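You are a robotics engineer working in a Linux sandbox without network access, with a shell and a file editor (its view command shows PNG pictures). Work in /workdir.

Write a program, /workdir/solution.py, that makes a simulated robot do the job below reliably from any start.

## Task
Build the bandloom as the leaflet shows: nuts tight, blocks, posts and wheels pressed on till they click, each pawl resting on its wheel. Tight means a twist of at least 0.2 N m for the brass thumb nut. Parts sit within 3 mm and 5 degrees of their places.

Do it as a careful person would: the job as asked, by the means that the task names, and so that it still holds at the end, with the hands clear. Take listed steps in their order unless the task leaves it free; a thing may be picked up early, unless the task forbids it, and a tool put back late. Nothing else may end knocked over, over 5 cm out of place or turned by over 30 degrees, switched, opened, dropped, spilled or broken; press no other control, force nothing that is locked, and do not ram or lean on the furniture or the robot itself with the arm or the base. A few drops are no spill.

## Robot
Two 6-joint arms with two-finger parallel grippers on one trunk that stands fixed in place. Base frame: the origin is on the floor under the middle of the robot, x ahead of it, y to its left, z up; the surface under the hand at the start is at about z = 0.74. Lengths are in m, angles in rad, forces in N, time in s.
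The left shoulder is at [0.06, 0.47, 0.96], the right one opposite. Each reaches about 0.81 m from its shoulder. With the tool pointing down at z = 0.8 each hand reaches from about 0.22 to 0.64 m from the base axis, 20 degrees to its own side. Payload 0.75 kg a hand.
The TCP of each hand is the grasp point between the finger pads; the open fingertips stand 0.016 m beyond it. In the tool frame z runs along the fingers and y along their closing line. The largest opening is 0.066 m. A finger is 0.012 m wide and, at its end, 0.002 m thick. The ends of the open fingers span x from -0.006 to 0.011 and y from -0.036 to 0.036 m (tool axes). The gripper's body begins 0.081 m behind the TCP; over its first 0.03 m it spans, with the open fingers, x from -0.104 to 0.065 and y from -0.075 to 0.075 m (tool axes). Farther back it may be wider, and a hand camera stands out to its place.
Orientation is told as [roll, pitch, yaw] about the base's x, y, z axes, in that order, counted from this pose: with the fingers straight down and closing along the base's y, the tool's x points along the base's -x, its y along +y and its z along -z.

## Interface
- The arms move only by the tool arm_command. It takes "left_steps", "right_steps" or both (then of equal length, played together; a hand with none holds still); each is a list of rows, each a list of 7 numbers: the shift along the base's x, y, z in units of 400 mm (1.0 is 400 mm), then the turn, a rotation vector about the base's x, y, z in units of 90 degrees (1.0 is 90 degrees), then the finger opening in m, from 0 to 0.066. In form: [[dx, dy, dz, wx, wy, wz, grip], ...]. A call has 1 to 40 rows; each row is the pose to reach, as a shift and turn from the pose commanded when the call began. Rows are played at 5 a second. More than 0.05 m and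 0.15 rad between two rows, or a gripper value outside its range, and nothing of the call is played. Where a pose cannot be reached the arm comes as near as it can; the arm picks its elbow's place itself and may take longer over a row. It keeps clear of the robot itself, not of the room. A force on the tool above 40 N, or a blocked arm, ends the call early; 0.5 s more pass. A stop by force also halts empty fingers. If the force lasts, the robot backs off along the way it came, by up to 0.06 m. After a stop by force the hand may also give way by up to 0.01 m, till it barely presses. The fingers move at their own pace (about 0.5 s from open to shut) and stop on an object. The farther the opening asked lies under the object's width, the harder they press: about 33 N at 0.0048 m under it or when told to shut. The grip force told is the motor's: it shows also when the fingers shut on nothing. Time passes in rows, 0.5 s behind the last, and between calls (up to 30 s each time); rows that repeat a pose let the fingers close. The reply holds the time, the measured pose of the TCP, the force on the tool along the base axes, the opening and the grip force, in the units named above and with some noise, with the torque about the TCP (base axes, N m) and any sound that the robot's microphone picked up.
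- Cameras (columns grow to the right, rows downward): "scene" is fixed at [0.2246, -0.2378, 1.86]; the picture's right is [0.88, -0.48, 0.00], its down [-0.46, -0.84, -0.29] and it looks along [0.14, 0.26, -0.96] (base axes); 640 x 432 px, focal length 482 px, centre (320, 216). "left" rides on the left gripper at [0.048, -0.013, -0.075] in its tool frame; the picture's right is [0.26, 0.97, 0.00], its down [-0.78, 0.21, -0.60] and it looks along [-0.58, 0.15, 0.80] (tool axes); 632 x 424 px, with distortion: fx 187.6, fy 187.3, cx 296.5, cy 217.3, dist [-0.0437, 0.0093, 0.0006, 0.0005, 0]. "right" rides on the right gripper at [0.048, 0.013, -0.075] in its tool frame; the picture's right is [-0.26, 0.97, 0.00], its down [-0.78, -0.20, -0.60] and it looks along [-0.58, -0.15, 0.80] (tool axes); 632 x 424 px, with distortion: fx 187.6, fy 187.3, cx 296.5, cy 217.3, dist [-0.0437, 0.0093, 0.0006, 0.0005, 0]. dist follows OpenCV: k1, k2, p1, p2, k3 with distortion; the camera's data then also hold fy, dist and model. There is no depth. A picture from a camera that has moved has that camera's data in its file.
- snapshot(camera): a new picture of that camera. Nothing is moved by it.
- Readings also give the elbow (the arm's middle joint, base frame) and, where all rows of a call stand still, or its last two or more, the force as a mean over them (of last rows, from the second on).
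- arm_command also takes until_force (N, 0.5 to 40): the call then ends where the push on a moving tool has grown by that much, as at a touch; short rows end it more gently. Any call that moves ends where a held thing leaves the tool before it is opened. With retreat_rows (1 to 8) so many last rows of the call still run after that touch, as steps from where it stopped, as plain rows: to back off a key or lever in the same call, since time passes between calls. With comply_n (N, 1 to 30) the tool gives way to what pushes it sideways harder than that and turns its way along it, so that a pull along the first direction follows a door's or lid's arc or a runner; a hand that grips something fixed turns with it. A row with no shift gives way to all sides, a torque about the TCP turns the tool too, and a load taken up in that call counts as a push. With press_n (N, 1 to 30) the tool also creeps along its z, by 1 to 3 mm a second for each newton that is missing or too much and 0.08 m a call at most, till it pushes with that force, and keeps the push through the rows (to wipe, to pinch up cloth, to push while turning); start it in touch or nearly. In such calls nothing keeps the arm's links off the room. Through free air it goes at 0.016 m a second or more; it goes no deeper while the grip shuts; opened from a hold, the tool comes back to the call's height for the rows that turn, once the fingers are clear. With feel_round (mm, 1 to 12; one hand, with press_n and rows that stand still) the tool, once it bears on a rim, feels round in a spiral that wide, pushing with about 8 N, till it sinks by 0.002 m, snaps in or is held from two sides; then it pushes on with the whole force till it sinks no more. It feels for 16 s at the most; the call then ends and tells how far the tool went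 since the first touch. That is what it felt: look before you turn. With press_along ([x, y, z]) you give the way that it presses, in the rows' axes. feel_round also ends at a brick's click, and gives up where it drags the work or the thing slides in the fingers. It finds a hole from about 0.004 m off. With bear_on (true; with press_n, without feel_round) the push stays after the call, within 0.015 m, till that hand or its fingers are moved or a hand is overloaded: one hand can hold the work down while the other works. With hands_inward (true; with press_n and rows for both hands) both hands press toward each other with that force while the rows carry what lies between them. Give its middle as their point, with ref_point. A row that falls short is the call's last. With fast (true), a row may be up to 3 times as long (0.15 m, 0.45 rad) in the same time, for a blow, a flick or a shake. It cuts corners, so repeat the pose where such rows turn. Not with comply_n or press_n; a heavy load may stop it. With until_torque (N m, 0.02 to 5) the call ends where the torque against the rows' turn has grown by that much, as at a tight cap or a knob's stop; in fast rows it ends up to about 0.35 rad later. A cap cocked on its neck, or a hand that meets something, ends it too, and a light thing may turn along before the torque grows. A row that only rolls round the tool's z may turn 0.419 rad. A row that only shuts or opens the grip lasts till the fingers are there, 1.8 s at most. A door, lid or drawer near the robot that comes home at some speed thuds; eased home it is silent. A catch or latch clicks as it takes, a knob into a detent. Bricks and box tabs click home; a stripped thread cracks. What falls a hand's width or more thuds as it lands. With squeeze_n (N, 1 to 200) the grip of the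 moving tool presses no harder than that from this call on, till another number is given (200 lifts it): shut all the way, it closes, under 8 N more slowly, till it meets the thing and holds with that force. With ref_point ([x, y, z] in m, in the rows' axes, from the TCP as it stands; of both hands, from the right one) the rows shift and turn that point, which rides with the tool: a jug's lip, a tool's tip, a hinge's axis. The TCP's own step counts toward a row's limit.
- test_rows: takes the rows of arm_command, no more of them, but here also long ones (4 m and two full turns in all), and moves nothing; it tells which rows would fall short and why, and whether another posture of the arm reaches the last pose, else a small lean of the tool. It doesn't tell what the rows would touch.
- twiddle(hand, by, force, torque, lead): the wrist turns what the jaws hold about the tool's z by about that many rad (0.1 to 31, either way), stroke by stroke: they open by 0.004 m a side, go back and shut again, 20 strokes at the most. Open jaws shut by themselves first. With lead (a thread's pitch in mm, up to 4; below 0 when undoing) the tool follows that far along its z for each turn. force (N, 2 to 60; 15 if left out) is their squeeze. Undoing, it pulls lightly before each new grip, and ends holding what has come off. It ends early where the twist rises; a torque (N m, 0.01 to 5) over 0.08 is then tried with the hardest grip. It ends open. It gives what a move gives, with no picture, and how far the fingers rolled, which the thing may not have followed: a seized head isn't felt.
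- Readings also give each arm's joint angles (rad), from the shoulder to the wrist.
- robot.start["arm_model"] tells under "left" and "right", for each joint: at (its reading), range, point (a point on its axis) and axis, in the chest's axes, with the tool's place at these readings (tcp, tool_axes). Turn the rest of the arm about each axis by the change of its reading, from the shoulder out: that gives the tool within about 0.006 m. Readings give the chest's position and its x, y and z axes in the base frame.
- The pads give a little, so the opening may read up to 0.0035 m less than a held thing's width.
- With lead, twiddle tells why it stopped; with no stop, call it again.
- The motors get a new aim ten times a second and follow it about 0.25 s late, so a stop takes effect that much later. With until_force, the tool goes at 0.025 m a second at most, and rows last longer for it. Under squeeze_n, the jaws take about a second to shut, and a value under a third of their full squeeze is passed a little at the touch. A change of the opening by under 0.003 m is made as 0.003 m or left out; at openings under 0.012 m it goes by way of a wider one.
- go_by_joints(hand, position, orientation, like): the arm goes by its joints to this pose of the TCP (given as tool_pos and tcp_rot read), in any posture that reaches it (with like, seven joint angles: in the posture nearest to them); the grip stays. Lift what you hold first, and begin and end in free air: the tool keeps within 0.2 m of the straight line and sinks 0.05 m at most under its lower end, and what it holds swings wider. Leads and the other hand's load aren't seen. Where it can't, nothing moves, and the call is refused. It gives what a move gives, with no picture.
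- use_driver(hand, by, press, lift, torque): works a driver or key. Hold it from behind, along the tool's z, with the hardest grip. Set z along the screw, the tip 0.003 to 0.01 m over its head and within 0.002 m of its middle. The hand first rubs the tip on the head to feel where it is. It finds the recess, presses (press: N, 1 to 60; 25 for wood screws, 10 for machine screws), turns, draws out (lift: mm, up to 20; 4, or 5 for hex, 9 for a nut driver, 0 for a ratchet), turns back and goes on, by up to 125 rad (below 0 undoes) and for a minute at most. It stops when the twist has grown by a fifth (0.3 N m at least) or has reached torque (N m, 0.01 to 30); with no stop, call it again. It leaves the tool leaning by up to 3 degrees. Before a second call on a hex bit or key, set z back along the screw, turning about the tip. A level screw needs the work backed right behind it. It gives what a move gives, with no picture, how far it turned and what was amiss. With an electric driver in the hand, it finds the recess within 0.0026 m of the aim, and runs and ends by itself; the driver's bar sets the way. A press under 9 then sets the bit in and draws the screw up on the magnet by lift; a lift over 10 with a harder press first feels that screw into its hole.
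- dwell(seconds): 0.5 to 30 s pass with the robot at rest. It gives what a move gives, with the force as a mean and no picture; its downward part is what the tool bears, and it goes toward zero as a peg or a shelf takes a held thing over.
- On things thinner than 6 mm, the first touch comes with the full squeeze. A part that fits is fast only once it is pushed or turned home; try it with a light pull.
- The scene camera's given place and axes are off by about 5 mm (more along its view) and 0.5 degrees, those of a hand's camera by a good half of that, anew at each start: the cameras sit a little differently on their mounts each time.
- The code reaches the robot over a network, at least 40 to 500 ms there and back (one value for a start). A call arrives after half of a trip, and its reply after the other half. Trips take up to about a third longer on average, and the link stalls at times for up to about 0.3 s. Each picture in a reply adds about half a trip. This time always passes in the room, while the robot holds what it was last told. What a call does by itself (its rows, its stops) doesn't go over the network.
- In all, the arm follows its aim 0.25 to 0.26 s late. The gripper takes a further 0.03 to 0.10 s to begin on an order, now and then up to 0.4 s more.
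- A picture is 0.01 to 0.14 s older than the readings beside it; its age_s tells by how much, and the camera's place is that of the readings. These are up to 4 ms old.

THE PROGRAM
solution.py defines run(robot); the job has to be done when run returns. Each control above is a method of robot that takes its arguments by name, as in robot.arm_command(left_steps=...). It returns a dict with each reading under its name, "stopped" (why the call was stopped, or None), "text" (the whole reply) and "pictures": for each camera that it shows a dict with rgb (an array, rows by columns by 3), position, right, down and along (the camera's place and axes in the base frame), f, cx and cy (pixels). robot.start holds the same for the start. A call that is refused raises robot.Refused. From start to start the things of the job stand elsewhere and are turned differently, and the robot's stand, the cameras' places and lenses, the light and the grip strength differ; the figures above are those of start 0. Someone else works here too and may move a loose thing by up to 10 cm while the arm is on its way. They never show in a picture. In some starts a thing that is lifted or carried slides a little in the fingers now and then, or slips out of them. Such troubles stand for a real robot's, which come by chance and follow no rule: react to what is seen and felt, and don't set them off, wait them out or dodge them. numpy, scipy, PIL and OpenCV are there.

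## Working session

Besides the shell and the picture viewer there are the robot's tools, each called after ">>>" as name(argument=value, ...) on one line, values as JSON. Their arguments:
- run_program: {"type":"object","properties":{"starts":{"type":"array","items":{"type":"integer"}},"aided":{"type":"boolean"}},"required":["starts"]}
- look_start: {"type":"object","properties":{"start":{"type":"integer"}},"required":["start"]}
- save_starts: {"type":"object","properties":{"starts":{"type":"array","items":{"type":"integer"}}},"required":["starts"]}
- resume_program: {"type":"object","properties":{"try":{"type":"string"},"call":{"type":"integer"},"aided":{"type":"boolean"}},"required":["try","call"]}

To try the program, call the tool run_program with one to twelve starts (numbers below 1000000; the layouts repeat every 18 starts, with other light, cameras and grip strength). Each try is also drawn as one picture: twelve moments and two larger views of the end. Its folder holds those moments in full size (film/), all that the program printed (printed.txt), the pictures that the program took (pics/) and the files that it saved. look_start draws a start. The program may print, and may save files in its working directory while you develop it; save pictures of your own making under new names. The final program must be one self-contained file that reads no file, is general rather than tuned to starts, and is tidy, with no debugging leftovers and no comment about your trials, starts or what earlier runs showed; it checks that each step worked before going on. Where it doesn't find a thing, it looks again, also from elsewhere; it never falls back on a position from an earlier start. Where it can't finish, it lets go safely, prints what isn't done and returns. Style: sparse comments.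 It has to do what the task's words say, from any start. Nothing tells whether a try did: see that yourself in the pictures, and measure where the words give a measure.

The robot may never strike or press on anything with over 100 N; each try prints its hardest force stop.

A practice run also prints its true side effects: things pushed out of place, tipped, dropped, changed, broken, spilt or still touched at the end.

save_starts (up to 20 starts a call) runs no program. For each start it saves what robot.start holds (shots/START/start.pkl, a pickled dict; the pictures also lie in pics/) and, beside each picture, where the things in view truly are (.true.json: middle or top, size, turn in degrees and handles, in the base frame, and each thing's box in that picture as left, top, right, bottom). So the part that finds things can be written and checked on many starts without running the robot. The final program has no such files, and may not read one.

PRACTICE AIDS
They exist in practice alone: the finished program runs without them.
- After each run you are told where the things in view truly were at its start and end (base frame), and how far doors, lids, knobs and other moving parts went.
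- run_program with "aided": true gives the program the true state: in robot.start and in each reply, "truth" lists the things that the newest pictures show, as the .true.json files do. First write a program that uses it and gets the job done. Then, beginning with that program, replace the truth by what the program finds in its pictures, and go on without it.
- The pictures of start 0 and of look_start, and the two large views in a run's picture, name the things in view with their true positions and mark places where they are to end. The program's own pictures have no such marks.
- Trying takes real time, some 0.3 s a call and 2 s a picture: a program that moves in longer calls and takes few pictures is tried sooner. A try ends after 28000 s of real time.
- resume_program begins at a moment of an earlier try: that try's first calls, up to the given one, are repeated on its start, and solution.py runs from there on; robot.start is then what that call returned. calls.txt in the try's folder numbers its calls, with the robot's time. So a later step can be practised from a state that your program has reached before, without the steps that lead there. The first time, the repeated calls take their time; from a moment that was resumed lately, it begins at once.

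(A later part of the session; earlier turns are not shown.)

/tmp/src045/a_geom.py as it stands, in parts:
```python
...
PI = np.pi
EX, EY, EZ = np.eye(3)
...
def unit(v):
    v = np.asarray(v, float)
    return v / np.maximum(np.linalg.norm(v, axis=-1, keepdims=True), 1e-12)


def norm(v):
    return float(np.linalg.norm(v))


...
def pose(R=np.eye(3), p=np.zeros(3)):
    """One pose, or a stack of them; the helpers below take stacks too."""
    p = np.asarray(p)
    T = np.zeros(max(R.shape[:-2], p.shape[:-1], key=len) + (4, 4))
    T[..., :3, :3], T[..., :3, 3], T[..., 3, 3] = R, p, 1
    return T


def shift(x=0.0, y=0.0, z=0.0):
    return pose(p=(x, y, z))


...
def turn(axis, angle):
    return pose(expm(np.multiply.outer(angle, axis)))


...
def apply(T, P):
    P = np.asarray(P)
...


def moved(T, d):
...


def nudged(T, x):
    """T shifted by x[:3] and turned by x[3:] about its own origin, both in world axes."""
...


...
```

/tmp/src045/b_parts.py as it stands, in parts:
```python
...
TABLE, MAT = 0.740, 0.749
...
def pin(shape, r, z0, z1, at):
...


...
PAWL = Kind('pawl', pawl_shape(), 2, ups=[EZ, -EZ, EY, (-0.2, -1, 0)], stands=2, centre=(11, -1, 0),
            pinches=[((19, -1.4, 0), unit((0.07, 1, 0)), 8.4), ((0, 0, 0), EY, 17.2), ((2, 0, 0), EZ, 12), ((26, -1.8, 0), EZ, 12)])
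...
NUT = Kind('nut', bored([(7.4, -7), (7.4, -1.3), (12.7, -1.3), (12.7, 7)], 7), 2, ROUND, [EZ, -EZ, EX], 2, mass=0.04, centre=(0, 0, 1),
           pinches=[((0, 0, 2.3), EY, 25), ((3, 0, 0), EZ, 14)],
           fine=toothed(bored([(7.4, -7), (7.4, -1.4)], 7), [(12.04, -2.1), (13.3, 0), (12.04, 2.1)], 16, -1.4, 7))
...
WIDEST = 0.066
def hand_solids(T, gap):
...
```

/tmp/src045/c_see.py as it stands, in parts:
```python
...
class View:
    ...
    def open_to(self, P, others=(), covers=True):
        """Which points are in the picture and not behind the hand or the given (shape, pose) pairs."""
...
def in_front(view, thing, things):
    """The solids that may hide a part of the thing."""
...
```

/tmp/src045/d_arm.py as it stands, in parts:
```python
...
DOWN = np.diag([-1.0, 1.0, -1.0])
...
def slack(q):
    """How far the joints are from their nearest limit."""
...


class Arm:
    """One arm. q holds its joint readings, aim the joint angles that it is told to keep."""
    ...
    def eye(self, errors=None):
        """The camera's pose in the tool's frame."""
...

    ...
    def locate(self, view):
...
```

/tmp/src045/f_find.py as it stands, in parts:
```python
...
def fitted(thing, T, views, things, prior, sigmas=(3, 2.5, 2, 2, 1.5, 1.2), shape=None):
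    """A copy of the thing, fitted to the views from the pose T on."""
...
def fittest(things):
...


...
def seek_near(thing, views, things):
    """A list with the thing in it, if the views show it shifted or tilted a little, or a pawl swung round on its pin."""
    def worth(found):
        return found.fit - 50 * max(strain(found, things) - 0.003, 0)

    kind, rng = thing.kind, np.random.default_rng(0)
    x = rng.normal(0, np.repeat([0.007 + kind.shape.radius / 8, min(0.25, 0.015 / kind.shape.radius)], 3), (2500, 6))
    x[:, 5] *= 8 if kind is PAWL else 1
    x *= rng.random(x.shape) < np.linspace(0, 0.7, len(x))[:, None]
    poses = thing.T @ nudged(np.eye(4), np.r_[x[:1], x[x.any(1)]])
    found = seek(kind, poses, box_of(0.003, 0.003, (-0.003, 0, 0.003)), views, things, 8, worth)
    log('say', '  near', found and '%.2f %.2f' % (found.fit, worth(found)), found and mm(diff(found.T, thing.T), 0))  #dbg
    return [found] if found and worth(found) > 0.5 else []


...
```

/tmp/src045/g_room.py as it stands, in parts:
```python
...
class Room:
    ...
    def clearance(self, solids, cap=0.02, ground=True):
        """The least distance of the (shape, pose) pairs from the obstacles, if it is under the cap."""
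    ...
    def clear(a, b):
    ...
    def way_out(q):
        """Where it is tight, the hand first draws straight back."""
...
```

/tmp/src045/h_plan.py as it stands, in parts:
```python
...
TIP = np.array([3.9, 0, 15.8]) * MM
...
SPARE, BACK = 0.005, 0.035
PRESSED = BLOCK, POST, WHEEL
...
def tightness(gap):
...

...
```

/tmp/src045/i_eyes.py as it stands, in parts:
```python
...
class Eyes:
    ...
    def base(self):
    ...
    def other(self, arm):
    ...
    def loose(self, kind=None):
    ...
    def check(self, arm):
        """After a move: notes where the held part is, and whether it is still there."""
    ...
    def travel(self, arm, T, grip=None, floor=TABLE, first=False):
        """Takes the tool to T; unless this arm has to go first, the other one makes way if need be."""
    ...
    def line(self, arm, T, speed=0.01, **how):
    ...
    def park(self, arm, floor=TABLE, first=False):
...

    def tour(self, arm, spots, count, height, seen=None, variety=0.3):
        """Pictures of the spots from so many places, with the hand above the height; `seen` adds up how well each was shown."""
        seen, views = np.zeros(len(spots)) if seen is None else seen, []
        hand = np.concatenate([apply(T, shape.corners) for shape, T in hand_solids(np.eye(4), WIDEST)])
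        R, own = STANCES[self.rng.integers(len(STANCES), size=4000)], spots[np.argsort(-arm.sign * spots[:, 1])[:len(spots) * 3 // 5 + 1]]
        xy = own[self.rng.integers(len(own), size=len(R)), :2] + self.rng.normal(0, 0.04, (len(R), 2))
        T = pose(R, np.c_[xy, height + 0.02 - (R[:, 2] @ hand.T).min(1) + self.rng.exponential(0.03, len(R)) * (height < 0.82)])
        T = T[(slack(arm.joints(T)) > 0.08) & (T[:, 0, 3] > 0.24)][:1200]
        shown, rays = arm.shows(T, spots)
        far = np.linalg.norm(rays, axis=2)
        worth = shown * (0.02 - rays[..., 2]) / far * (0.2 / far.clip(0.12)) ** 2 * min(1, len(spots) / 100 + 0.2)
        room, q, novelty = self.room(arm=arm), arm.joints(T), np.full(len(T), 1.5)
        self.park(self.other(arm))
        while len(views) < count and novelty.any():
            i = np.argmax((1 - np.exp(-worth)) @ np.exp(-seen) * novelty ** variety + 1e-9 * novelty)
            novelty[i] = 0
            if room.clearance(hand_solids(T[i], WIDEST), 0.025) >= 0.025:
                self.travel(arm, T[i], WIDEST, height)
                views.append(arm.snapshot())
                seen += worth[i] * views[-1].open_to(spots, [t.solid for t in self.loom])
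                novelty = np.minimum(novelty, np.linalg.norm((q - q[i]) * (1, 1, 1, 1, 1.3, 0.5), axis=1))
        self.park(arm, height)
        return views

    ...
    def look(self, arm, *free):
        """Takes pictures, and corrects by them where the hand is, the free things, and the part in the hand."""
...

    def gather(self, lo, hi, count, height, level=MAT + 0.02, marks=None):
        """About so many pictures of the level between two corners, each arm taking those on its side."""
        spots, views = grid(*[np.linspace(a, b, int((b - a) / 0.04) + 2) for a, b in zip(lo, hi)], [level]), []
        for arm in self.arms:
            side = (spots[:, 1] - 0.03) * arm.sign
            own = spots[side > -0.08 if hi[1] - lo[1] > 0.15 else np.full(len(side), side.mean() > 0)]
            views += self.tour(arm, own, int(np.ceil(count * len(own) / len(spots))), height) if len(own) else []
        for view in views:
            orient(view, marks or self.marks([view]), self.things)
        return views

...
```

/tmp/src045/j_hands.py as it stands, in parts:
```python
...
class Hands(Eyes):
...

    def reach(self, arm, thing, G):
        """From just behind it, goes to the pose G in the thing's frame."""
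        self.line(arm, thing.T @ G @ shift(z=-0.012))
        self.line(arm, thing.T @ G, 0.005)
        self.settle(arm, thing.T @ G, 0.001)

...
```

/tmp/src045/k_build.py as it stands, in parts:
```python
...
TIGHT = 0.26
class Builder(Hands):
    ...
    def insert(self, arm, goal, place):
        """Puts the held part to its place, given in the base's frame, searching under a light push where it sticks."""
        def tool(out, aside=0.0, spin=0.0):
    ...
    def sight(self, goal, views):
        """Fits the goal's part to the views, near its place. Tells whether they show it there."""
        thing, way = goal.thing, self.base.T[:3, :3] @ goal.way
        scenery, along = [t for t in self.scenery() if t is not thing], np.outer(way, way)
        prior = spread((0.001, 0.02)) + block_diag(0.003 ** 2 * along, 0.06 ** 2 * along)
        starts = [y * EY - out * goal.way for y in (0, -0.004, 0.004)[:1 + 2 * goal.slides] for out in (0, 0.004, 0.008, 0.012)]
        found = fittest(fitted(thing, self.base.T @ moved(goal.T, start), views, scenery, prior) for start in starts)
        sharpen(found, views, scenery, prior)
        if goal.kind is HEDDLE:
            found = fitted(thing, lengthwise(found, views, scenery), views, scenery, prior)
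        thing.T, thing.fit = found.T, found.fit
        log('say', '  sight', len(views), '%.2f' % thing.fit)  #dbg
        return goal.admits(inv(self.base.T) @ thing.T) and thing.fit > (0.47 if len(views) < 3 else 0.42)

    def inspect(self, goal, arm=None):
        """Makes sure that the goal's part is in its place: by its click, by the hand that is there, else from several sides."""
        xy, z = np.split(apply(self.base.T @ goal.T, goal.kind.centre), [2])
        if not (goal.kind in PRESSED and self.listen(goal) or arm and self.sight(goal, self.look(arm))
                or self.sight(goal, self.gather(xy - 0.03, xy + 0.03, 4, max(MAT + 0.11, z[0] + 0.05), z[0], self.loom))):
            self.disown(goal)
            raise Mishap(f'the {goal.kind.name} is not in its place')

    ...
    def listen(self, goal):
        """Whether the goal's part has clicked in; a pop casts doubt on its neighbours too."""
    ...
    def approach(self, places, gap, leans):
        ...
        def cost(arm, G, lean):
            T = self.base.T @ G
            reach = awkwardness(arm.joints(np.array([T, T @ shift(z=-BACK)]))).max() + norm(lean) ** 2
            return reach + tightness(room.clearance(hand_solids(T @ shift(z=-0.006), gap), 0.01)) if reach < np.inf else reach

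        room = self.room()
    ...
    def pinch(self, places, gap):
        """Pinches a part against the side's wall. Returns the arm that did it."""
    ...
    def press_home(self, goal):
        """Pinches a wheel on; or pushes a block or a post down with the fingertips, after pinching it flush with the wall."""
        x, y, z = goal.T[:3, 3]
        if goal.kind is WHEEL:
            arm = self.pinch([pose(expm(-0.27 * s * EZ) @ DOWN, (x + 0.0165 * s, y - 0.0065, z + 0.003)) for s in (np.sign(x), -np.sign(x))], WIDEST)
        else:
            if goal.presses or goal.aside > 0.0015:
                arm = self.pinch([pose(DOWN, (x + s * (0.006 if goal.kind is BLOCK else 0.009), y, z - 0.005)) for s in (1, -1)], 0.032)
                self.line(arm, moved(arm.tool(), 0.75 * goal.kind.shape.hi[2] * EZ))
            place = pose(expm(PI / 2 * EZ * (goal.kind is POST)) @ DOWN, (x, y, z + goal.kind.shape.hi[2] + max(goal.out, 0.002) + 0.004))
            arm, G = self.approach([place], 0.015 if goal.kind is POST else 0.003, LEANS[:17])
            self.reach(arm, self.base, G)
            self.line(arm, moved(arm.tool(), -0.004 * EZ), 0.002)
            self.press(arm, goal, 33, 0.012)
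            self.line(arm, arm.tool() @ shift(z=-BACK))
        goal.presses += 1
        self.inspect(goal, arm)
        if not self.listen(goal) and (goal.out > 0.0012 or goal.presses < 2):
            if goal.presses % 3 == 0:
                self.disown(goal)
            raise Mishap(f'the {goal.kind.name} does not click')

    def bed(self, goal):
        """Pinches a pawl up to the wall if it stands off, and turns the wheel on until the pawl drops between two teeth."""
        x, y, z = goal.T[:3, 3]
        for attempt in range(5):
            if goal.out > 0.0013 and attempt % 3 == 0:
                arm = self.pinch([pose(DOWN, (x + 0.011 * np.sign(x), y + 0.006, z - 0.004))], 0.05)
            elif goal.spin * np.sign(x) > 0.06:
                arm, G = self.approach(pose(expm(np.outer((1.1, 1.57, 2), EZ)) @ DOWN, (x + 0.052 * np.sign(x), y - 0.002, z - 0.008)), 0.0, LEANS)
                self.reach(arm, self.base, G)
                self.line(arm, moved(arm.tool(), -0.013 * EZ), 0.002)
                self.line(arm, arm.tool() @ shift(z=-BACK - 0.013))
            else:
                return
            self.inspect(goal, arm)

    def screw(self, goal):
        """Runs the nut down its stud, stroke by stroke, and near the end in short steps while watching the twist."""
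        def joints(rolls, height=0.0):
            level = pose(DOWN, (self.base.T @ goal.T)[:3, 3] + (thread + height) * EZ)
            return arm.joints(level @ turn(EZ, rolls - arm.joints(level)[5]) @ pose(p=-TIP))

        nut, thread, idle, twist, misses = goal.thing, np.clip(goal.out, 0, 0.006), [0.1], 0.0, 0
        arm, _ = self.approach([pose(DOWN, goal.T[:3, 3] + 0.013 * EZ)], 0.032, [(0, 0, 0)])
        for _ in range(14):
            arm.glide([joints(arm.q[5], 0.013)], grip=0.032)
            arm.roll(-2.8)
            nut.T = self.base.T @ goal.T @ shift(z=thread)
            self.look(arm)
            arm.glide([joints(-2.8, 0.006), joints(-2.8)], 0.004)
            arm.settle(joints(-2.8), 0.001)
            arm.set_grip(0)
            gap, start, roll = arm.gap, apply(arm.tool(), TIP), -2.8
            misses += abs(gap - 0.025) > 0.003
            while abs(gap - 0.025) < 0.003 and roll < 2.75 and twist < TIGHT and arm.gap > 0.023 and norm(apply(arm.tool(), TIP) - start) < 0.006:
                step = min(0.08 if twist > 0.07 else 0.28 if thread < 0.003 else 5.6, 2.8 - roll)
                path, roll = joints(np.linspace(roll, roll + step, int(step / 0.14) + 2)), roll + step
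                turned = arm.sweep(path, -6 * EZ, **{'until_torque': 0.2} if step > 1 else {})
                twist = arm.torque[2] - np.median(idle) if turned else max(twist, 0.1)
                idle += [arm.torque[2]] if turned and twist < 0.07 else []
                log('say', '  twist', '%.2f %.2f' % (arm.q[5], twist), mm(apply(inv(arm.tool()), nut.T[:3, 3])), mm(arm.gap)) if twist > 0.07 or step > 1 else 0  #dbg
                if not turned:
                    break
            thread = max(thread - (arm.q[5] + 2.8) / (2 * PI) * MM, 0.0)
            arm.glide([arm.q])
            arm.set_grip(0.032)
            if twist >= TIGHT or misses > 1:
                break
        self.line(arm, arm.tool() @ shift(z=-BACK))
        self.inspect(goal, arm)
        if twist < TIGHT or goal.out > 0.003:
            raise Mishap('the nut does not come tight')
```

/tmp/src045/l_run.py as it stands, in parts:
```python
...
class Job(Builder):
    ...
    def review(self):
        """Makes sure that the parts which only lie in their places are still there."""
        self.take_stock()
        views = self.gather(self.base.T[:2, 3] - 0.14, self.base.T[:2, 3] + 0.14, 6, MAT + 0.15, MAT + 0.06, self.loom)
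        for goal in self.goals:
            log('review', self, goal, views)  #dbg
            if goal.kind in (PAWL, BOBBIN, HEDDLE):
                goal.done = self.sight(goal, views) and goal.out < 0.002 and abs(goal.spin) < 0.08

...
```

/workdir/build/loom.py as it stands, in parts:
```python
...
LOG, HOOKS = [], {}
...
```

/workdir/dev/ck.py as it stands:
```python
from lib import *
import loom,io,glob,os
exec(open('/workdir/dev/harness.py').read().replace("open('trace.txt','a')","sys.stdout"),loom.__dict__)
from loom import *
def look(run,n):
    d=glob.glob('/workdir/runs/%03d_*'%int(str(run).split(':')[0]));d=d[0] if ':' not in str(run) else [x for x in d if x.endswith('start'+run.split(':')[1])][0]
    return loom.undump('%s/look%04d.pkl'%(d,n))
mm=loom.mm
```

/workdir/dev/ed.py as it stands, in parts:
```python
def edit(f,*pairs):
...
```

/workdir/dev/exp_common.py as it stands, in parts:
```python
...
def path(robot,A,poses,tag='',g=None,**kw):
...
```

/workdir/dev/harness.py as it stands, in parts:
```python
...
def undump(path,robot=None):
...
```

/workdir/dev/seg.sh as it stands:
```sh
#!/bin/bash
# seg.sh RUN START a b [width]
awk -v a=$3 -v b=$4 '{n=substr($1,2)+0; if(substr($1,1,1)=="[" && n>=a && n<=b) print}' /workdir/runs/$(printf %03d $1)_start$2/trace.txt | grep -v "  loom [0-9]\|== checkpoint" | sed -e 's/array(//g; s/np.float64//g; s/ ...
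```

```bash
cd /workdir; for a in "40 630 665" "41 1095 1125" "44 943 975" "46 1345 1375" "43 1190 1240" "47 1104 1135"; do set -- $a; echo "=== $a"; dev/seg.sh 45 $1 $2 $3 130 | grep -v "orient\|hold\|placed.*\(side\|nut\|brace\|beam\|block\|wheel\|post\)\|sight 7"; done
```

```text
=== 40 630 665
[631] loom fit 0.74 0.74 0.1 -0.2 0.1 0.2 -0.1 1.6
[631] plan brace 4.9 ['R11', 'L11']
[633] seen 0.8 -1.2 0.1 -42.7 -3.5 -4.5 fit 0.80
[635] seen 0.2 -0.5 0.1 -20.3 -0.8 3.3 fit 0.80
[640] close right brace miss 10.1 -4.9 -11.0 15.1 26.8 -3.8 gap 21.3 11.4 1.5
[642] MISHAP the fingers missed the brace
[644] loom fit 0.74 0.74 1.3 -1.2 0.1 0.2 -0.0 -1.5
[644] lost brace [ 0.5558 -0.2156 0.7613]
[655] near 0.75 0.75 1 2 -2 115 -1 1
[655] refind brace 0.02 [([ 0.5567, -0.2149, 0.7607]), (0.75), (0.4)), ([ 0.5564, -0.2144, 0.7595]), (0.75), 1.0)]
[655] plan brace 5.8 ['R11', 'L11']
[657] seen -0.3 -0.7 0.1 -25.7 -0.5 -5.0 fit 0.79
[659] seen 0.6 -0.1 0.1 -3.8 -2.0 2.8 fit 0.79
[664] close right brace miss -0.6 -0.3 0.3 0.3 -4.2 5.4 gap 11.2 11.4 33.1
=== 41 1095 1125
[1096] across fit 0.57
[1102] close right wheel miss 1.5 -2.3 -0.9 6.3 6.3 1.0 gap 34.8 30.8 32.5
[1104] MISHAP the fingers missed the wheel
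[1107] loom fit 0.70 0.69 0.2 -0.2 0.0 0.1 0.1 3.0
[1107] plan wheel 4.4 ['L31', 'R31']
[1111] across fit 0.51
[1117] close right wheel miss 0.5 0.6 0.5 -1.7 2.0 -1.0 gap 30.6 30.8 33.0
[1121] plan wheel 1.6 ['R31']
[1123] watch 397 16.3 ('46 98 142', 'lean 0.61')
=== 44 943 975
[943] seen 0.5 0.6 -0.2 -8.1 -8.0 13.8 fit 0.54
[949] close right block miss -1.5 -0.2 -1.5 0.0 -7.2 1.7 gap 12.9 27.4 32.7
[951] MISHAP the fingers missed the block
[954] loom fit 0.76 0.76 1.2 -0.1 -0.0 -0.0 0.0 3.4
[954] lost block [ 0.6385 -0.2536 0.7528]
[964] near 0.45 0.45 4 1 4 -629 -86 -106
[964] refind block 0.02 [([ 0.6419, -0.2522, 0.7543]), (0.64), (0.12))]
[964] plan block 3.9 ['R13']
[966] seen -0.5 0.5 0.1 22.9 -8.0 79.4 fit 0.61
[968] seen 0.3 1.0 -0.0 -11.3 4.2 0.4 fit 0.58
[972] close right block miss 0.4 -0.1 0.3 0.7 3.1 1.8 gap 12.9 13.4 33.2
[974] plan block 3.2 ['R13']
=== 46 1345 1375
[1345] seen -0.7 0.9 -0.4 5.7 -54.0 19.2 fit 0.49
[1347] seen 0.7 0.7 -0.6 10.7 25.5 -25.6 fit 0.53
[1351] close right block miss -0.6 0.0 0.7 -1.1 -3.7 1.4 gap 0.0 27.4 25.6
[1353] MISHAP the fingers missed the block
[1355] loom fit 0.73 0.73 0.4 -0.7 0.0 0.1 0.0 -5.8
[1355] lost block [ 0.424 -0.18 0.7658]
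[1366] near 0.45 0.44 -0 -1 1 -99 -25 10
[1366] refind block 0.02 []
=== 43 1190 1240
[1193] loom fit 0.75 0.75 -0.8 2.0 0.0 0.0 -0.0 5.4
[1193] plan pawl 12.0 []
[1193] MISHAP no way to move the pawl
[1194] loom fit 0.75 0.75 -0.1 -0.0 0.0 0.0 -0.0 0.0
[1194] lost pawl [ 0.3045 -0.2318 0.744 ]
[1206] near 0.63 0.63 2 -0 1 71 42 -23
[1206] refind pawl 0.02 [([ 0.3061, -0.232 , 0.7441]), (0.63), 1.0)]
[1206] plan pawl 12.0 []
[1206] aside [ 0.3409 -0.3196 0. ] 26 25 34 45 46 41 37 36 39 44 50 38 [0.96 0.99 0.9 0.77 0.76 9.81 9.86 9.87 0.83 9.78 0.76 0.83
[1206] plan pawl 12.0 []
[1206] shove pawl 150 -0.55 -4 -32 0 tilt 0.00 -2 -20 2 -26 11 30
[1213] MISHAP no way to move the pawl
[1215] loom fit 0.75 0.75 0.4 0.9 0.0 0.0 -0.0 -3.7
[1215] lost pawl [ 0.3045 -0.2523 0.746 ]
[1226] near 0.62 0.62 -5 1 -0 33 -20 139
[1226] refind pawl 0.02 [([ 0.301 , -0.2507, 0.7453]), (0.62), 1.0)]
[1226] plan pawl 2.7 ['R8']
[1228] seen -1.0 1.0 -0.2 -6.8 12.8 -9.5 fit 0.48
[1230] seen 0.2 -0.8 -0.3 -7.6 60.1 4.0 fit 0.59
[1234] close right pawl miss -0.4 0.1 -0.0 -1.7 1.5 4.7 gap 7.7 8.4 28.3
[1236] plan pawl 1.8 ['R8']
[1238] watch 2111 43.2 ('10 7 133', 'lean 0.67')
=== 47 1104 1135
[1107] loom fit 0.70 0.69 1.3 -1.5 -0.0 -0.1 0.1 1.6
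[1107] plan pawl 12.0 []
[1107] MISHAP no way to move the pawl
[1108] loom fit 0.70 0.69 0.0 0.1 0.0 -0.1 0.1 0.0
[1108] lost pawl [ 0.31 -0.1039 0.743 ]
[1118] near 0.54 0.54 -6 1 2 57 -149 53
[1118] refind pawl 0.02 [([ 0.3038, -0.1028, 0.7456]), (0.54), 1.0)]
[1118] plan pawl 6.7 ['R8', 'L17', 'R8']
[1120] seen 0.1 -0.2 -0.0 -19.6 39.4 -2.2 fit 0.64
[1122] seen 0.9 -0.3 -0.3 8.9 0.7 1.7 fit 0.62
[1127] close right pawl miss -0.6 -0.5 0.2 0.5 -1.2 -0.4 gap 7.5 8.4 32.0
[1129] plan pawl 6.0 ['R8', 'L17', 'R8']
[1133] across fit 0.72
```

```bash
cd /workdir; python - <<'E'
import sys;sys.path.insert(0,'dev')
from ed import *
edit('src/k_build.py',
"""        starts = [y * EY - out * goal.way for y in (0, -0.004, 0.004)[:1 + 2 * goal.slides] for out in (0, 0.004, 0.008, 0.012)]
        found = fittest(fitted(thing, self.base.T @ moved(goal.T, start), views, scenery, prior) for start in starts)
""",
"""        starts = [moved(goal.T, y * EY - out * goal.way) @ turn(EZ, lift) for y in (0, -0.004, 0.004)[:1 + 2 * goal.slides]
                  for lift in (0, 0.12)[:1 + (goal.kind is PAWL)] for out in (0, 0.004, 0.008, 0.012)]
        found = fittest(fitted(thing, self.base.T @ start, views, scenery, prior) for start in starts)
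""",
'''        """Makes sure that the goal's part is in its place: by its click, by the hand that is there, else from several sides."""
        xy, z = np.split(apply(self.base.T @ goal.T, goal.kind.centre), [2])
        if not (goal.kind in PRESSED and self.listen(goal) or arm and self.sight(goal, self.look(arm))
                or self.sight(goal, self.gather(xy - 0.03, xy + 0.03, 4, max(MAT + 0.11, z[0] + 0.05), z[0], self.loom))):
''',
'''        """Makes sure that the goal's part is in its place: by its click, by the hand that is there, else from several sides."""
        (xy, (z,)), face = np.split(apply(self.base.T @ goal.T, goal.kind.centre), [2]), unit(0.5 * EZ - self.base.T[:3, :3] @ goal.way)
        if not (goal.kind in PRESSED and self.listen(goal) or arm and goal.kind is not PAWL and self.sight(goal, self.look(arm))
                or self.sight(goal, self.gather(xy - 0.03, xy + 0.03, 4, max(MAT + 0.11, z + 0.05 * face[2]), z, self.loom, face))):
''',
"""                arm = self.pinch([pose(DOWN, (x + 0.011 * np.sign(x), y + 0.006, z - 0.004))], 0.05)
            elif goal.spin * np.sign(x) > 0.06:
""",
"""                self.pinch([pose(DOWN, (x + 0.011 * np.sign(x), y + 0.006, z - 0.004))], 0.05)
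            elif goal.spin * np.sign(x) > 0.08:
""",
"""            else:
                return
            self.inspect(goal, arm)
""","""            else:
                return
            self.inspect(goal)
""",
"""        nut, thread, idle, twist, misses = goal.thing, np.clip(goal.out, 0, 0.006), [0.1], 0.0, 0
""","""        nut, thread, idle, twist = goal.thing, np.clip(goal.out, 0, 0.006), [0.1], 0.0
""",
"""            gap, start, roll = arm.gap, apply(arm.tool(), TIP), -2.8
            misses += abs(gap - 0.025) > 0.003
            while abs(gap - 0.025) < 0.003 and roll""","""            gripped, start, roll = abs(arm.gap - 0.025) < 0.003, apply(arm.tool(), TIP), -2.8
            while gripped and roll""",
"if twist >= TIGHT or misses > 1:","if twist >= TIGHT or not gripped:",
"""            return reach + tightness(room.clearance(hand_solids(T @ shift(z=-0.006), gap), 0.01)) if reach < np.inf else reach
""",
"""            if reach < np.inf:
                reach += tightness(min(room.clearance(hand_solids(T @ shift(z=-back), gap), 0.01) for back in (0.006, 0.02, BACK)))
            return reach
""",
"""        self.park(self.other(arm))
        self.travel(arm, self.base.T @ G @ shift(z=-BACK), gap)
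        self.look(arm)
        return arm, G
""","""        self.stand_off(arm, self.base.T @ G, gap)
        self.look(arm)
        self.line(arm, self.base.T @ G @ shift(z=-BACK), 0.02)
        self.look(arm)
        return arm, G
""")
edit('src/j_hands.py',
'''    def reach(self, arm, thing, G):
        """From just behind it, goes to the pose G in the thing's frame."""
        self.line(arm, thing.T @ G @ shift(z=-0.012))
        self.line(arm, thing.T @ G, 0.005)
''','''    def stand_off(self, arm, T, gap):
        """Takes the hand to behind the pose T, well behind if there is room."""
        self.park(self.other(arm))
        room = self.room(arm=arm)
        far = [U for U in T @ pose(p=np.outer((0.085, 0.07, 0.055), -EZ)) if slack(arm.joints(U)) > 0.03 and room.clearance(hand_solids(U, gap)) > 0.005]
        self.travel(arm, far[0] if far else T @ shift(z=-BACK), gap)

    def reach(self, arm, thing, G):
        """From just behind it, goes to the pose G in the thing's frame."""
        for back, speed in ((0.012, 0.01), (0, 0.005)):
            T = thing.T @ G @ shift(z=-back)
            self.line(arm, T, speed)
            if norm((arm.tool() - T)[:3, 3]) > 0.008 and norm(arm.force) > 10:
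                arm.stopped = 'something is in its way'
                self.check(arm)
''',
"""        self.park(self.other(arm))
        room, gap, out, self.trying = self.room(arm=arm), width + 2 * SPARE, self.way_out(thing), G
        far = [T for T in thing.T @ G @ pose(p=np.outer((0.085, 0.07, 0.055), -EZ))
               if slack(arm.joints(T)) > 0.03 and room.clearance(hand_solids(T, gap)) > 0.005]
        self.travel(arm, far[0] if far else thing.T @ G @ shift(z=-BACK), gap)
""","""        out, self.trying = self.way_out(thing), G
        self.stand_off(arm, thing.T @ G, width + 2 * SPARE)
""")
edit('src/i_eyes.py',
"def tour(self, arm, spots, count, height, seen=None, variety=0.3):","def tour(self, arm, spots, count, height, seen=None, variety=0.3, face=EZ):",
"""        xy = own[self.rng.integers(len(own), size=len(R)), :2] + self.rng.normal(0, 0.04, (len(R), 2))
""","""        xy = own[self.rng.integers(len(own), size=len(R)), :2] + self.rng.normal(0.06 * face[:2], 0.04, (len(R), 2))
""",
"worth = shown * (0.02 - rays[..., 2]) / far *","worth = shown * (0.02 - rays @ face).clip(0) / far *",
"def gather(self, lo, hi, count, height, level=MAT + 0.02, marks=None):","def gather(self, lo, hi, count, height, level=MAT + 0.02, marks=None, face=EZ):",
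'''"""About so many pictures of the level between two corners, each arm taking those on its side."""''',
'''"""About so many pictures of the level between two corners, from the way it faces, each arm taking those on its side."""''',
"len(spots))), height) if len(own)","len(spots))), height, face=face) if len(own)")
edit('src/f_find.py',
'''"""A list with the thing in it, if the views show it shifted or tilted a little, or a pawl swung round on its pin."""''',
'''"""A list with the thing in it, if the views show it shifted or tilted a little, a pawl swung round, or a nut overturned."""''',
"""    x[:, 5] *= 8 if kind is PAWL else 1
    x *= rng.random(x.shape) < np.linspace(0, 0.7, len(x))[:, None]
    poses = thing.T @ nudged(np.eye(4), np.r_[x[:1], x[x.any(1)]])
""","""    x[:, 5] *= 8 if kind is PAWL else 1
    x *= rng.random(x.shape) < np.linspace(0, 0.7, len(x))[:, None]
    poses = thing.T @ nudged(np.eye(4), np.r_[x[:1], x[x.any(1)]])
    if kind is NUT:
        poses = np.r_[poses, poses @ turn(EX, PI)]
""")
edit('src/l_run.py',"abs(goal.spin) < 0.08","abs(goal.spin) < 0.09")
E
sed -n 95,198p src/j_hands.py; cat src/g_room.py
```

```text
        taker, thing, self.trying = self.other(giver), giver.held, G
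        self.travel(giver, T @ inv(giver.hold))
        self.look_in_hand(giver, [giver.snapshot()])
        self.travel(taker, thing.T @ G @ shift(z=-BACK), width + 2 * SPARE)
        self.look_across(taker, thing)
        self.reach(taker, thing, G)
        self.close(taker, thing, G, width)
        self.let_go(giver)
        self.check(taker)
        self.park(giver)
        self.look_in_hand(taker, [taker.snapshot()])

    def look_across(self, arm, thing):
        """Corrects where the hand is by the part that the other hand holds."""
        view, scenery = arm.snapshot(), self.scenery()
        before = view.T
        adjust([(view, thing)], [[view], [thing]], spread((0.0015, 0.006), (0.0003, 0.015)), (5, 4, 3, 2.5, 2, 1.5, 1.2, 1), scenery)
        arm.bias = view.T @ inv(before) @ arm.bias
        log('look', self, [view], [thing])  #dbg
        log('say', '  across fit %.2f' % rate(thing, [view], scenery))  #dbg

    def fetch(self, things, destination):
        """Brings one of the things into a hand that can take it to a station. Returns the arm and the part's pose there."""
        kind = things[0].kind
        for _ in range(6):
            planner = Planner(self.arms, kind, self.room(), self.shunned)
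            end, cost, links = destination(planner), 12, []
            holder = next((arm for arm in self.arms if arm.held), None)
            for thing in [None] if holder else things:
                skews = (0,) if kind.round or kind.mass > 0.03 else (0, -0.15, 0.15, -0.3, 0.3)
                start = thing and Station(planner, thing.T @ kind.same, self.room(thing), self.way_out(thing), skews=skews)
                option = planner.chain(start, end, cost)
                if option[1]:
                    (cost, links), chosen = option, (thing, start)
            log('say', 'plan', kind.name, '%.1f' % cost, ['LR'[a] + '%.0f' % (planner.widths[g] / MM) for a, g in links])  #dbg
            if not links:
                raise Stuck(f'no way to move the {kind.name}')
            (a, g), (thing, start) = links[0], chosen
            if not holder:
                self.pick(self.arms[a], thing, inv(thing.T) @ start.best(a, g)[1], planner.widths[g])
            elif len(links) > 1:
                self.hand_over(holder, *planner.meetings[a, g, links[1][1]], planner.widths[links[1][1]])
            else:
                return holder, end.best(a, g)[0]
            log('checkpoint', self, 'holding ' + kind.name)  #dbg
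        raise Mishap(f'the {kind.name} does not come to lie right in the hand')

    def put_aside(self, thing, taken=()):
        """Lays the thing on a free spot nearby; `taken` are solids to keep away from as well."""
        kind, mat, room = thing.kind, self.things[0], Room([t for t in self.things if t is not thing], taken)
        up = kind.ups[0] if self.failures < 4 else thing.T[2, :3]
        poses = kind.resting(up, np.arange(12) * PI / 6, np.zeros((12, 2)), 0.0)
        spots = apply(mat.T, grid(np.arange(-0.15, 0.12, 0.015), np.arange(-0.52, 0.65, 0.015), [0])) * (1, 1, 0)
        P = spots[:, None, None] + apply(poses, kind.shape.skin(kind.shape.radius / 2.5))
        free = KDTree(np.concatenate(room.patches)[::3, :2]).query(P[..., :2], distance_upper_bound=0.05)[0].min(2)
        P = (P[:, :, None] + ROUND[::6, None, :3, 0] * 0.015).reshape(len(spots), 12, -1, 3)
        P[..., 2] = level_at(self.things, P)
        across, along, level = np.moveaxis(apply(inv(mat.T), P), -1, 0)
        mottled = tones(sample(self.scene.rgb, self.scene.project(P))).std(2) @ (2, 2, 1) * (level[..., 0] < -0.002)
        cost = (np.linalg.norm(spots - thing.centre, axis=1) + 3 * (self.far(spots) - 0.5).clip(0))[:, None] + mottled
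        cost += 10 * (0.045 - free).clip(0) + 100 * (0.015 - free).clip(0) + 9 * (np.ptp(level, axis=2) > 0.002)
        cost += 9 * ((across < -0.19) | (along < -0.55) | (along > 0.68)).any(2)
        i = np.argmin(np.sort(cost)[:, :6].mean(1))
        log('say', 'aside', spots[i], mm(free[i].clip(0, 1), 0), cost[i].round(2))  #dbg
        poses = poses[cost[i] < cost[i].min() + 0.2][:1 if kind.round and abs(up[2]) > 0.99 else 12]
        poses = (moved(poses, spots[i] + level_at(self.things, spots[i]) * EZ)[:, None] @ kind.same).reshape(-1, 4, 4)
        try:
            arm, T = self.fetch([thing], lambda planner: Station(planner, poses, self.room(thing), 0.02 * EZ))
        except Stuck:
            if thing.in_hand:
                raise
            return self.shove(thing)
        self.travel(arm, moved(T, 0.025 * EZ) @ inv(arm.hold))
        self.look(arm)
        self.line(arm, T @ inv(arm.hold), 0.005, push=-3 * EZ)
        self.let_go(arm)
        thing.T = rested(kind, thing.T, self.things)
        self.look(arm, thing)
        thing.lost = thing.fit < 0.4

    def shove(self, thing):
        """Pushes a thing that cannot be taken as it lies to where it can, with shut fingertips."""
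        kind, P, room, rest = thing.kind, apply(thing.T, thing.shape.skin(0.004)), self.room(), self.room(thing)
        planner, centre, options = Planner(self.arms, kind, room, []), pose(p=thing.centre), []
        for _ in range(6000):
            way, length = expm(self.rng.uniform(0, 2 * PI) * EZ)[0], self.rng.uniform(0.02, 0.06)
            lane = P[abs((P - self.rng.choice(P)) @ np.cross(EZ, way)) < 0.005]
            touch = lane[np.argmin(lane @ way)]
            tips = touch + np.outer(np.linspace(-self.rng.uniform(0.012, 0.035), length, 6), way)
            tips[:, 2] = level_at(self.things, tips[:, None] + ROUND[::6, :3, 0] * 0.008).max() + 0.004
            tools = pose(self.rng.choice(STANCES), tips) @ pose(p=-TIP)
            arm = max(self.arms, key=lambda arm: slack(arm.joints(tools[0])))
            if len(options) < 150 and slack(arm.joints(np.r_[tools, tools @ shift(z=-BACK)])).min() > 0.05 and tips[0, 2] < lane[:, 2].max() - 0.004:
                path = dragged(centre, touch - thing.centre, length * way[None], 0.5 * kind.shape.radius)[:, 0] @ inv(centre) @ thing.T
                gap = min([room.clearance(hand_solids(tools[0], 0), 0.004)] + [rest.clearance(hand_solids(T, 0), 0.004) for T in tools[1:]])
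                free = [rest.clearance([(kind.shape, T)], ground=False) for T in path[1::2]]
                ground = level_at(self.things, apply(path[-1] @ inv(thing.T), P))
                if gap > 0.001 and min(free) > -0.001 and ground.mean() < level_at(self.things, P).mean() + 0.001 and path[-1, 0, 3] > 0.28:
                    end = rested(kind, path[-1], self.things)
                    cost = min(Station(planner, end @ kind.same, rest, 0.03 * EZ).cost.min(), 2) + 10 * max(self.far(apply(end, kind.centre)) - 0.55, 0)
                    options.append((cost + tightness(gap) - 50 * free[-1] + 3 * length, arm, inv(thing.T) @ tools[0], tips[-1] - tips[0], end))
        if not options:
            raise Mishap(f'the {kind.name} cannot be got at')
        cost, arm, G, way, end = min(options, key=lambda option: option[0])


# ---------------------------------------------------------------- room to move

TURRET = [(115, 830), (115, 875), (85, 875), (85, 1020)]
TRUNK = Shape().block((0.0, 175), (-600, 600), (TABLE / MM, 830)).lathe(TURRET, at_mm(60, 470)).lathe(TURRET, at_mm(60, -470)).done()


@functools.cache
def tiles(shape):
    """The shape's surface points sorted into small patches: where each begins, its middle and its radius."""
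    P = shape.skin(0.003 if shape.radius < 0.17 else 0.006 if shape.radius < 0.21 else 0.02).astype(np.float32)
    which = np.unique(np.floor(P / max(0.03, shape.radius / 5)), axis=0, return_inverse=True)[1].ravel()
    P, first = P[np.argsort(which)], np.cumsum(np.r_[0, np.bincount(which)])
    lo, hi = np.minimum.reduceat(P, first[:-1]), np.maximum.reduceat(P, first[:-1])
    return P, first, (lo + hi) / 2, np.linalg.norm(hi - lo, axis=1) / 2


class Room:
    """The table, the things on it and any other solids, as obstacles; nothing is to go below the floor."""

    def __init__(self, things, solids=(), floor=TABLE):
        self.things, self.floor, self.patches = things, floor, []
        solids = [t.solid for t in things if t.kind is not SHEET] + list(solids) + [(TRUNK, np.eye(4))]
        for shape, T in solids:
            P, first = apply(np.float32(T), tiles(shape)[0]), tiles(shape)[1].tolist()
            self.patches += [P[i:j] for i, j in zip(first, first[1:])]
        self.middles = np.concatenate([apply(T, tiles(shape)[2]) for shape, T in solids])
        self.radii = np.concatenate([tiles(shape)[3] for shape, _ in solids])

    def clearance(self, solids, cap=0.02, ground=True):
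        """The least distance of the (shape, pose) pairs from the obstacles, if it is under the cap."""
        for shape, T in solids:
            P = apply(T, shape.corners)
            if ground and P[:, 2].min() < self.floor + 0.03 + cap:
                cap = min(cap, (P[:, 2] - level_at(self.things, P).clip(self.floor)).min())
            M = (self.middles - T[:3, 3]) @ T[:3, :3]
            near = np.flatnonzero(np.maximum(shape.lo - M, M - shape.hi).max(1) < self.radii + cap)
            near = near[shape.distance(M[near]) < self.radii[near] + cap] if len(near) > 4 else near
            if len(near) and cap > 0:
                cap = min(cap, float(shape.distance((np.concatenate([self.patches[i] for i in near]) - T[:3, 3]) @ T[:3, :3]).min()))
        return cap


def lowest(solids):
    return min(apply(T, shape.corners)[:, 2].min() for shape, T in solids)


def raised(arm, q, height):
    """Joint angles near q with the hand and what it holds at least so high."""
    T = arm.tool(q)
    rise = max(0.0, height - lowest(arm.solids(q)))
    inward = unit((arm.shoulder - T[:3, 3]) * (1, 1, 0))
    options = arm.joints(moved(T, rise * EZ + np.arange(12)[:, None] * 0.01 * inward))
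    options = options[(slack(options) > 0) & (abs(options - q).max(1) < 1.2)]
    return options[0] if len(options) else q - 2.2 * rise * np.eye(6)[1]


def route(arm, goal, room):
    """Joint waypoints to the goal that keep clear of the room and carry nothing beyond the table's edge, or None."""
    def length(a, b):
        return abs(b - a) @ (0.6, 0.6, 0.5, 0.15, 0.25, 0.15)

    def clear(a, b):
        for s in np.random.default_rng(0).permutation(np.linspace(0, 1, int(length(a, b) / 0.02) + 2)):
            q = a + s * (b - a)
            solids, here = arm.solids(q), arm.tool(q)[:3, 3]
            need = min([margin] + [c + 0.25 * norm(here - p) for c, p in ends])
            if room.clearance(solids[:-1], need) < need or (arm.held and here[0] < edge):
                return False
        return True

    def shortened(path):
        if len(path) < 3:
            return path
        i = next((i for i in range(len(path) - 1, 1, -1) if clear(path[0], path[i])), 1)
        return path[:1] + shortened(path[i:])

    def way_out(q):
        """Where it is tight, the hand first draws straight back."""
        path, gaps = [q], [room.clearance(arm.solids(q)[:-1])]
        for back in arm.joints(arm.tool(q) @ pose(p=np.outer((0.02, 0.04, 0.06), -EZ))):
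            gap = room.clearance(arm.solids(back)[:-1])
            if gaps[-1] > 0.007 + 0.002 * len(path) or gap < 0.7 * gaps[0] or slack(back) < 0 or length(back, path[-1]) > 0.15:
                break
            path, gaps = path + [back], gaps + [gap]
        ends.extend((min(gap, 0.7 * gap) - 0.001, arm.tool(q)[:3, 3]) for q, gap in zip(path, gaps))
        return path

    if slack(goal) < 0 or room.clearance(arm.solids(goal)[:-1]) < 0:
        return None
    ends = []
    first, last = way_out(arm.q), way_out(goal)
    edge = min([room.things[0].T[0, 3] - 0.19] + [p[0] - 0.04 for _, p in ends])
    for margin, height in itertools.product((0.015, 0.01), (0, 0.8, 0.84, 0.88, 0.92)):
        a, b = (raised(arm, q, height) for q in (first[-1], last[-1]))
        path = [first[-1], a] + [raised(arm, a + (b - a) * s, height) for s in (0.33, 0.67) if height] + [b, last[-1]]
        if all(map(clear, path, path[1:])):
            return shortened(first + path[1:-1] + last[::-1])[1:]
    rng, trees = np.random.default_rng(1), [[path[:i + 1] for i in range(len(path))] for path in (first, last)]
    for attempt in range(1200):
        own, far = trees[attempt % 2], trees[1 - attempt % 2]
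        path = own[int(len(own) * rng.random() ** 0.5)]
        T = arm.tool(path[-1])
        step = rng.normal(0, (0.03, 0.03, 0.02, 0.1, 0.1, 0.1)) + np.r_[rng.exponential(0.025) * EZ - rng.exponential(0.025) * T[:3, 2], 0, 0, 0]
        q = arm.joints(nudged(T, step * rng.random())) if rng.random() < 0.6 else path[-1] + (far[0][0] - path[-1]) * rng.exponential(0.25, 6)
        if slack(q) > 0 and length(q, path[-1]) < 0.6 and clear(path[-1], q):
            own.append(path + [q])
            link = min(far, key=lambda other: length(other[-1], q))
            if clear(q, link[-1]):
                return shortened((own[-1] + link[::-1])[::1 - 2 * (attempt % 2)])[1:]
    return None
```

```bash
cd /workdir; python - <<'E'
import sys;sys.path.insert(0,'dev')
from ed import *
edit('src/j_hands.py',"""                arm.stopped = 'something is in its way'
""","""                arm.stopped, thing.lost = 'something is in its way', thing in self.loose()
""")
E
python build.py dev/x_j.py; cat dev/dry.py; cd dev; python undef.py; time python dry.py 1003 2>&1 | tail -8
```

```text
# kinematic dry run of the job on cached layouts: no pictures, ideal arms
from ds import *
import loom,io
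BUF=io.StringIO();loom.BUF=BUF
exec(open('/workdir/dev/harness.py').read().replace("open('trace.txt','a')","BUF"),loom.__dict__)
loom.HOOKS['checkpoint']=lambda *a:0
N=dict(calls=0,rows=0,looks=0)
def play(s,aims,grip=None,**how):
    s.grip=s.grip if grip is None else float(np.clip(grip,0,WIDEST));N['calls']+=1;N['rows']+=len(aims)
    s.gap=max(s.grip,getattr(s,'want',.0056)) if s.grip==0 else s.grip;s.aim=aims[-1];s.stopped=None;s.heard+=['snap']*(s.grip<.016 and not s.held and getattr(s,'pressing',0));return True
glide0=Arm.glide
def glide(s,path,*a,**k):
    glide0(s,path,*a,**k);s.q=s.aim=path[-1]
    if slack(s.q)<-.02: loom.say('OUT OF RANGE',s.side,s.q)
    return True
def sweep(s,path,*a,**k):
    return roll(s,path[-1][5],path[-1])
Arm.sweep=sweep
def roll(s,to,aim=None,*a,**k):
    aim=s.aim if aim is None else aim
    if s.grip==0: s.turned=getattr(s,'turned',0)+to-s.aim[5]
    s.q=np.r_[aim[:5] if s.grip==0 else s.q[:5],to];s.aim=np.r_[aim[:5],to];s.torque=np.array([0,0,.1+.5*max(0,getattr(s,'turned',0)-37)]);N['calls']+=1;return True
screw0=Builder.screw
def screw(s,goal):
    for arm in s.arms: arm.turned=0;arm.want=.025
    screw0(s,goal)
    for arm in s.arms: arm.turned=0
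Builder.screw=screw;Arm.roll=roll;Arm.go_by_joints=lambda s,q:setattr(s,'q',q)
Arm.play,Arm.glide=play,glide;Arm.snapshot=lambda s:None
def count(*a,**k): N['looks']+=1
loom.rate=lambda t,*a:1
route0=loom.route
def route(arm,q,room,*a):
    p=route0(arm,q,room,*a)
    if p is None: loom.say('NOROUTE slack %.2f'%slack(q),'clear',[round(room.clearance([s]),3) for s in arm.solids(arm.q)[:-1]],[round(room.clearance([s]),3) for s in arm.solids(q)[:-1]],arm.q.round(1),q.round(1))
    return p
loom.route=route
close0=Builder.close
def close(s,arm,t,G,w): arm.want=w;close0(s,arm,t,G,w)
Builder.close=close;drag0=Builder.drag
def drag(s,*a): s.arms[0].want=.0056;drag0(s,*a)
Builder.drag=drag
Builder.take_stock=lambda s:[s.park(a) for a in s.arms]
for name in ('look','look_in_hand','look_across','find_loom'): setattr(Builder,name,count)
def picture(*a): loom.say('  posted');raise Blocked()
Builder.picture=picture
def inspect(s,goal,arm=None):
    goal.aside=.002;goal.out=.006*(goal.kind is NUT and not any(getattr(a,'turned',0)>37 for a in s.arms));goal.spin=0
    if goal.kind is PAWL:
        goal.k=getattr(goal,'k',0)+1;goal.out=.003*(goal.k==1);goal.spin=.1*np.sign(goal.T[0,3])*(goal.k<3)
Builder.inspect=inspect;home0=Builder.press_home
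def home(s,goal):
    for a in s.arms: a.pressing=1
    home0(s,goal)
    for a in s.arms: a.pressing=0
Builder.press_home=home
loom.HOOKS['mishap']=lambda e:(fails.append(str(e) if isinstance(e,Mishap) else loom.traceback.format_exc()[-300:]),loom.say('MISHAP',e))
def make(n):
    arms,scene,things,views=cached(n,'found');job=Job(arms[0].robot);job.arms=arms;job.things=things;job.scene=scene;job.loom=[t for t in things if t.kind is BASE]
    for a in arms: a.heard=job.heard;a.q=a.joints(pose(expm(-1.1*a.sign*EZ)@DOWN,(.18,.23*a.sign,1)))
    for t in job.loose():
        if t.shape.radius<.06 and strain(t,[x for x in things if x.kind in (SHEET,BASE)])>.001 and lowest([t.solid])<level_at(things,t.centre): t.T=moved(t.T,EZ*(level_at(things,t.centre)-lowest([t.solid])).clip(0,.004))
    return job
if __name__=='__main__':
  for n in map(int,sys.argv[1:]):
    job=make(n);t0=time.process_time();BUF.truncate(0);BUF.seek(0);N.update(calls=0,rows=0,looks=0);fails=[]
    try: job.persist(job.site_base,tries=4)
    except Mishap as e: fails.append('SITE')
    for goal in job.goals:
        try: job.persist(job.place,goal,keep=goal.kind,tries=5)
        except Mishap as e:
            fails.append('GAVE UP');loom.say('FAIL',e)
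            t=goal.thing or next((a.held for a in job.arms if a.held),None) or (job.loose(goal.kind)+[None])[0]
            for a in job.arms: a.held=None;a.gap=WIDEST;a.q=a.joints(pose(expm(-1.1*a.sign*EZ)@DOWN,(.18,.23*a.sign,1)))
            if t: fails[-1]+=' %s %s%s'%(t.kind.name,t.centre.round(2),t.T[2,:3].round(1));t.in_hand=False;t.T=job.base.T@goal.T;job.loom.append(t)
    txt=BUF.getvalue();open('/tmp/dry%d.txt'%n,'w').write(txt)
    print(n,'%.0fs'%(time.process_time()-t0),*N.values(),'base',job.base.T[:2,3].round(3),'%.0f'%np.degrees(heading(job.base.T[:3,0])),'str %.1f'%job.stretch(job.base.T),'site',txt.count('site'),'closes',txt.count('close'),'oor',txt.count('OUT OF'),fails,flush=True)
undefined set() unused set() set() lines 2689
                            ~~~~~~^^^^^^^^^^^
  File "/workdir/dev/ds.py", line 19, in cached
    r,arms,scene,matT,views=dataset(n);c=pickle.load(open('/workdir/dev/cache/%s%d.pkl'%(name,n),'rb'));arms=list(arms.values())
                            ~~~~~~~^^^
  File "/workdir/dev/ds.py", line 9, in dataset
    d=pickle.load(open(folder(n)+'/data.pkl','rb'));robot=FakeRobot(d['start'])
                  ~~~~^^^^^^^^^^^^^^^^^^^^^^^^^^^^
FileNotFoundError: [Errno 2] No such file or directory: '/workdir/runs/017_start1003/data.pkl'
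real	0m0.634s
user	0m1.019s
sys	0m0.037s
```

```bash
cd /workdir/dev; ls cache | head -60 | tr '\n' ' '; (python dry.py 3 2>&1 | tail -8) & (python dry.py 9 2>&1 | tail -8); wait
```

```text
ard.pkl cal0.pkl cal1.pkl cal10.pkl cal11.pkl cal12.pkl cal13.pkl cal14.pkl cal15.pkl cal16.pkl cal17.pkl cal2.pkl cal3.pkl cal4.pkl cal5.pkl cal6.pkl cal7.pkl cal8.pkl cal9.pkl found0.pkl found1.pkl found10.pkl found11.pkl found12.pkl found13.pkl found14.pkl found15.pkl found16.pkl found17.pkl found2.pkl found3.pkl found4.pkl found5.pkl found6.pkl found7.pkl found8.pkl found9.pkl free0.pkl free1.pkl free10.pkl free11.pkl free12.pkl free13.pkl free14.pkl free15.pkl free16.pkl free17.pkl free2.pkl free3.pkl free4.pkl free5.pkl free6.pkl free7.pkl free8.pkl free9.pkl hue.pkl joint0.pkl joint1.pkl joint10.pkl joint11.pkl 3 40s 861 6932 221 base [0.473 0.214] -95 str 0.3 site 3 closes 32 oor 0 []
9 50s 881 7221 230 base [0.482 0.197] -6 str 6.0 site 4 closes 35 oor 0 []
```

```bash
cd /workdir/dev; cat > t_fr.py <<'E'
from ck import *
loom.HOOKS.clear()
for s in sys.argv[1:]:
    job,views=loom.undump('/workdir/runs/%s/review.pkl'%s)
    def travel(arm,T,*a,**k): arm.q=arm.joints(T)
    job.travel=travel;job.park=lambda *a,**k:0
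    def snap(arm):
        v=copy.copy(arm.lens);v.q=arm.q;v.gap=WIDEST;return arm.locate(v)
    Arm.snapshot=snap;loom.orient=lambda *a:0
    for g in job.goals:
        if g.kind is PAWL:
            c=apply(job.base.T@g.T,g.kind.centre);xy,z=c[:2],c[2];face=unit(.5*EZ-job.base.T[:3,:3]@g.way)
            vs=job.gather(xy-.03,xy+.03,4,max(MAT+.11,z+.05*face[2]),z,job.loom,face)
            print(s,c.round(2),[mm(job.base.T[:3,:3].T@(v.T[:3,3]-c),0)+' %d'%v.open_to(c[None],in_front(v,g.thing,job.things))[0] for v in vs])
E
python t_fr.py 045_start44 045_start45 045_start46 045_start47 045_start40 045_start41
```

```text
045_start44 [0.36 0.33 0.84] ['11 -101 74 1', '-12 -91 106 1', '-18 -51 121 1', '26 -93 96 1']
045_start44 [0.35 0.14 0.84] ['-20 -106 87 1', '55 -69 80 1', '-11 -88 113 1', '89 -63 87 1']
045_start45 [0.38 0.08 0.84] ['-43 -75 77 1', '-54 -71 94 1', '-53 -42 120 1', '32 -36 120 1']
045_start45 [0.56 0.06 0.84] ['-92 -72 71 1', '-62 -38 106 1', '-15 -42 154 1', '-52 -24 119 1']
045_start46 [0.35 0.32 0.84] ['-9 -107 72 1', '-47 -90 101 1', '-19 -65 117 1', '3 -89 77 1']
045_start46 [0.34 0.13 0.84] ['48 -75 93 1', '48 -45 102 1', '13 -64 120 1', '16 -103 77 1']
045_start47 [0.33 0.21 0.84] ['3 -96 74 1', '-70 -65 74 1', '-3 -68 125 1', '51 -91 94 1']
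045_start47 [0.32 0.03 0.84] ['26 -61 116 1', '71 -41 72 1', '66 -108 82 1', '38 -87 72 1']
045_start40 [0.33 0.27 0.84] ['-26 -118 71 1', '9 -63 115 1', '59 -65 76 1', '-81 -25 93 1']
045_start40 [0.32 0.09 0.84] ['21 -87 71 1', '11 -69 101 1', '41 -60 114 1', '-18 -27 118 1']
045_start41 [0.3  0.2  0.84] ['17 -89 96 1', '-34 -49 118 1', '42 -48 104 1', '-68 -49 112 1']
045_start41 [0.3  0.01 0.84] ['37 -94 84 1', '20 -58 111 1', '21 -73 83 1', '86 -72 72 1']
```

```bash
cd /workdir; rm -rf /tmp/src046; cp -r src /tmp/src046; df -h /workdir | tail -1; du -sh runs dev/ck
```

```text
/dev/vda        252G   25G   57G  31% /
21G	runs
2.3G	dev/ck
```

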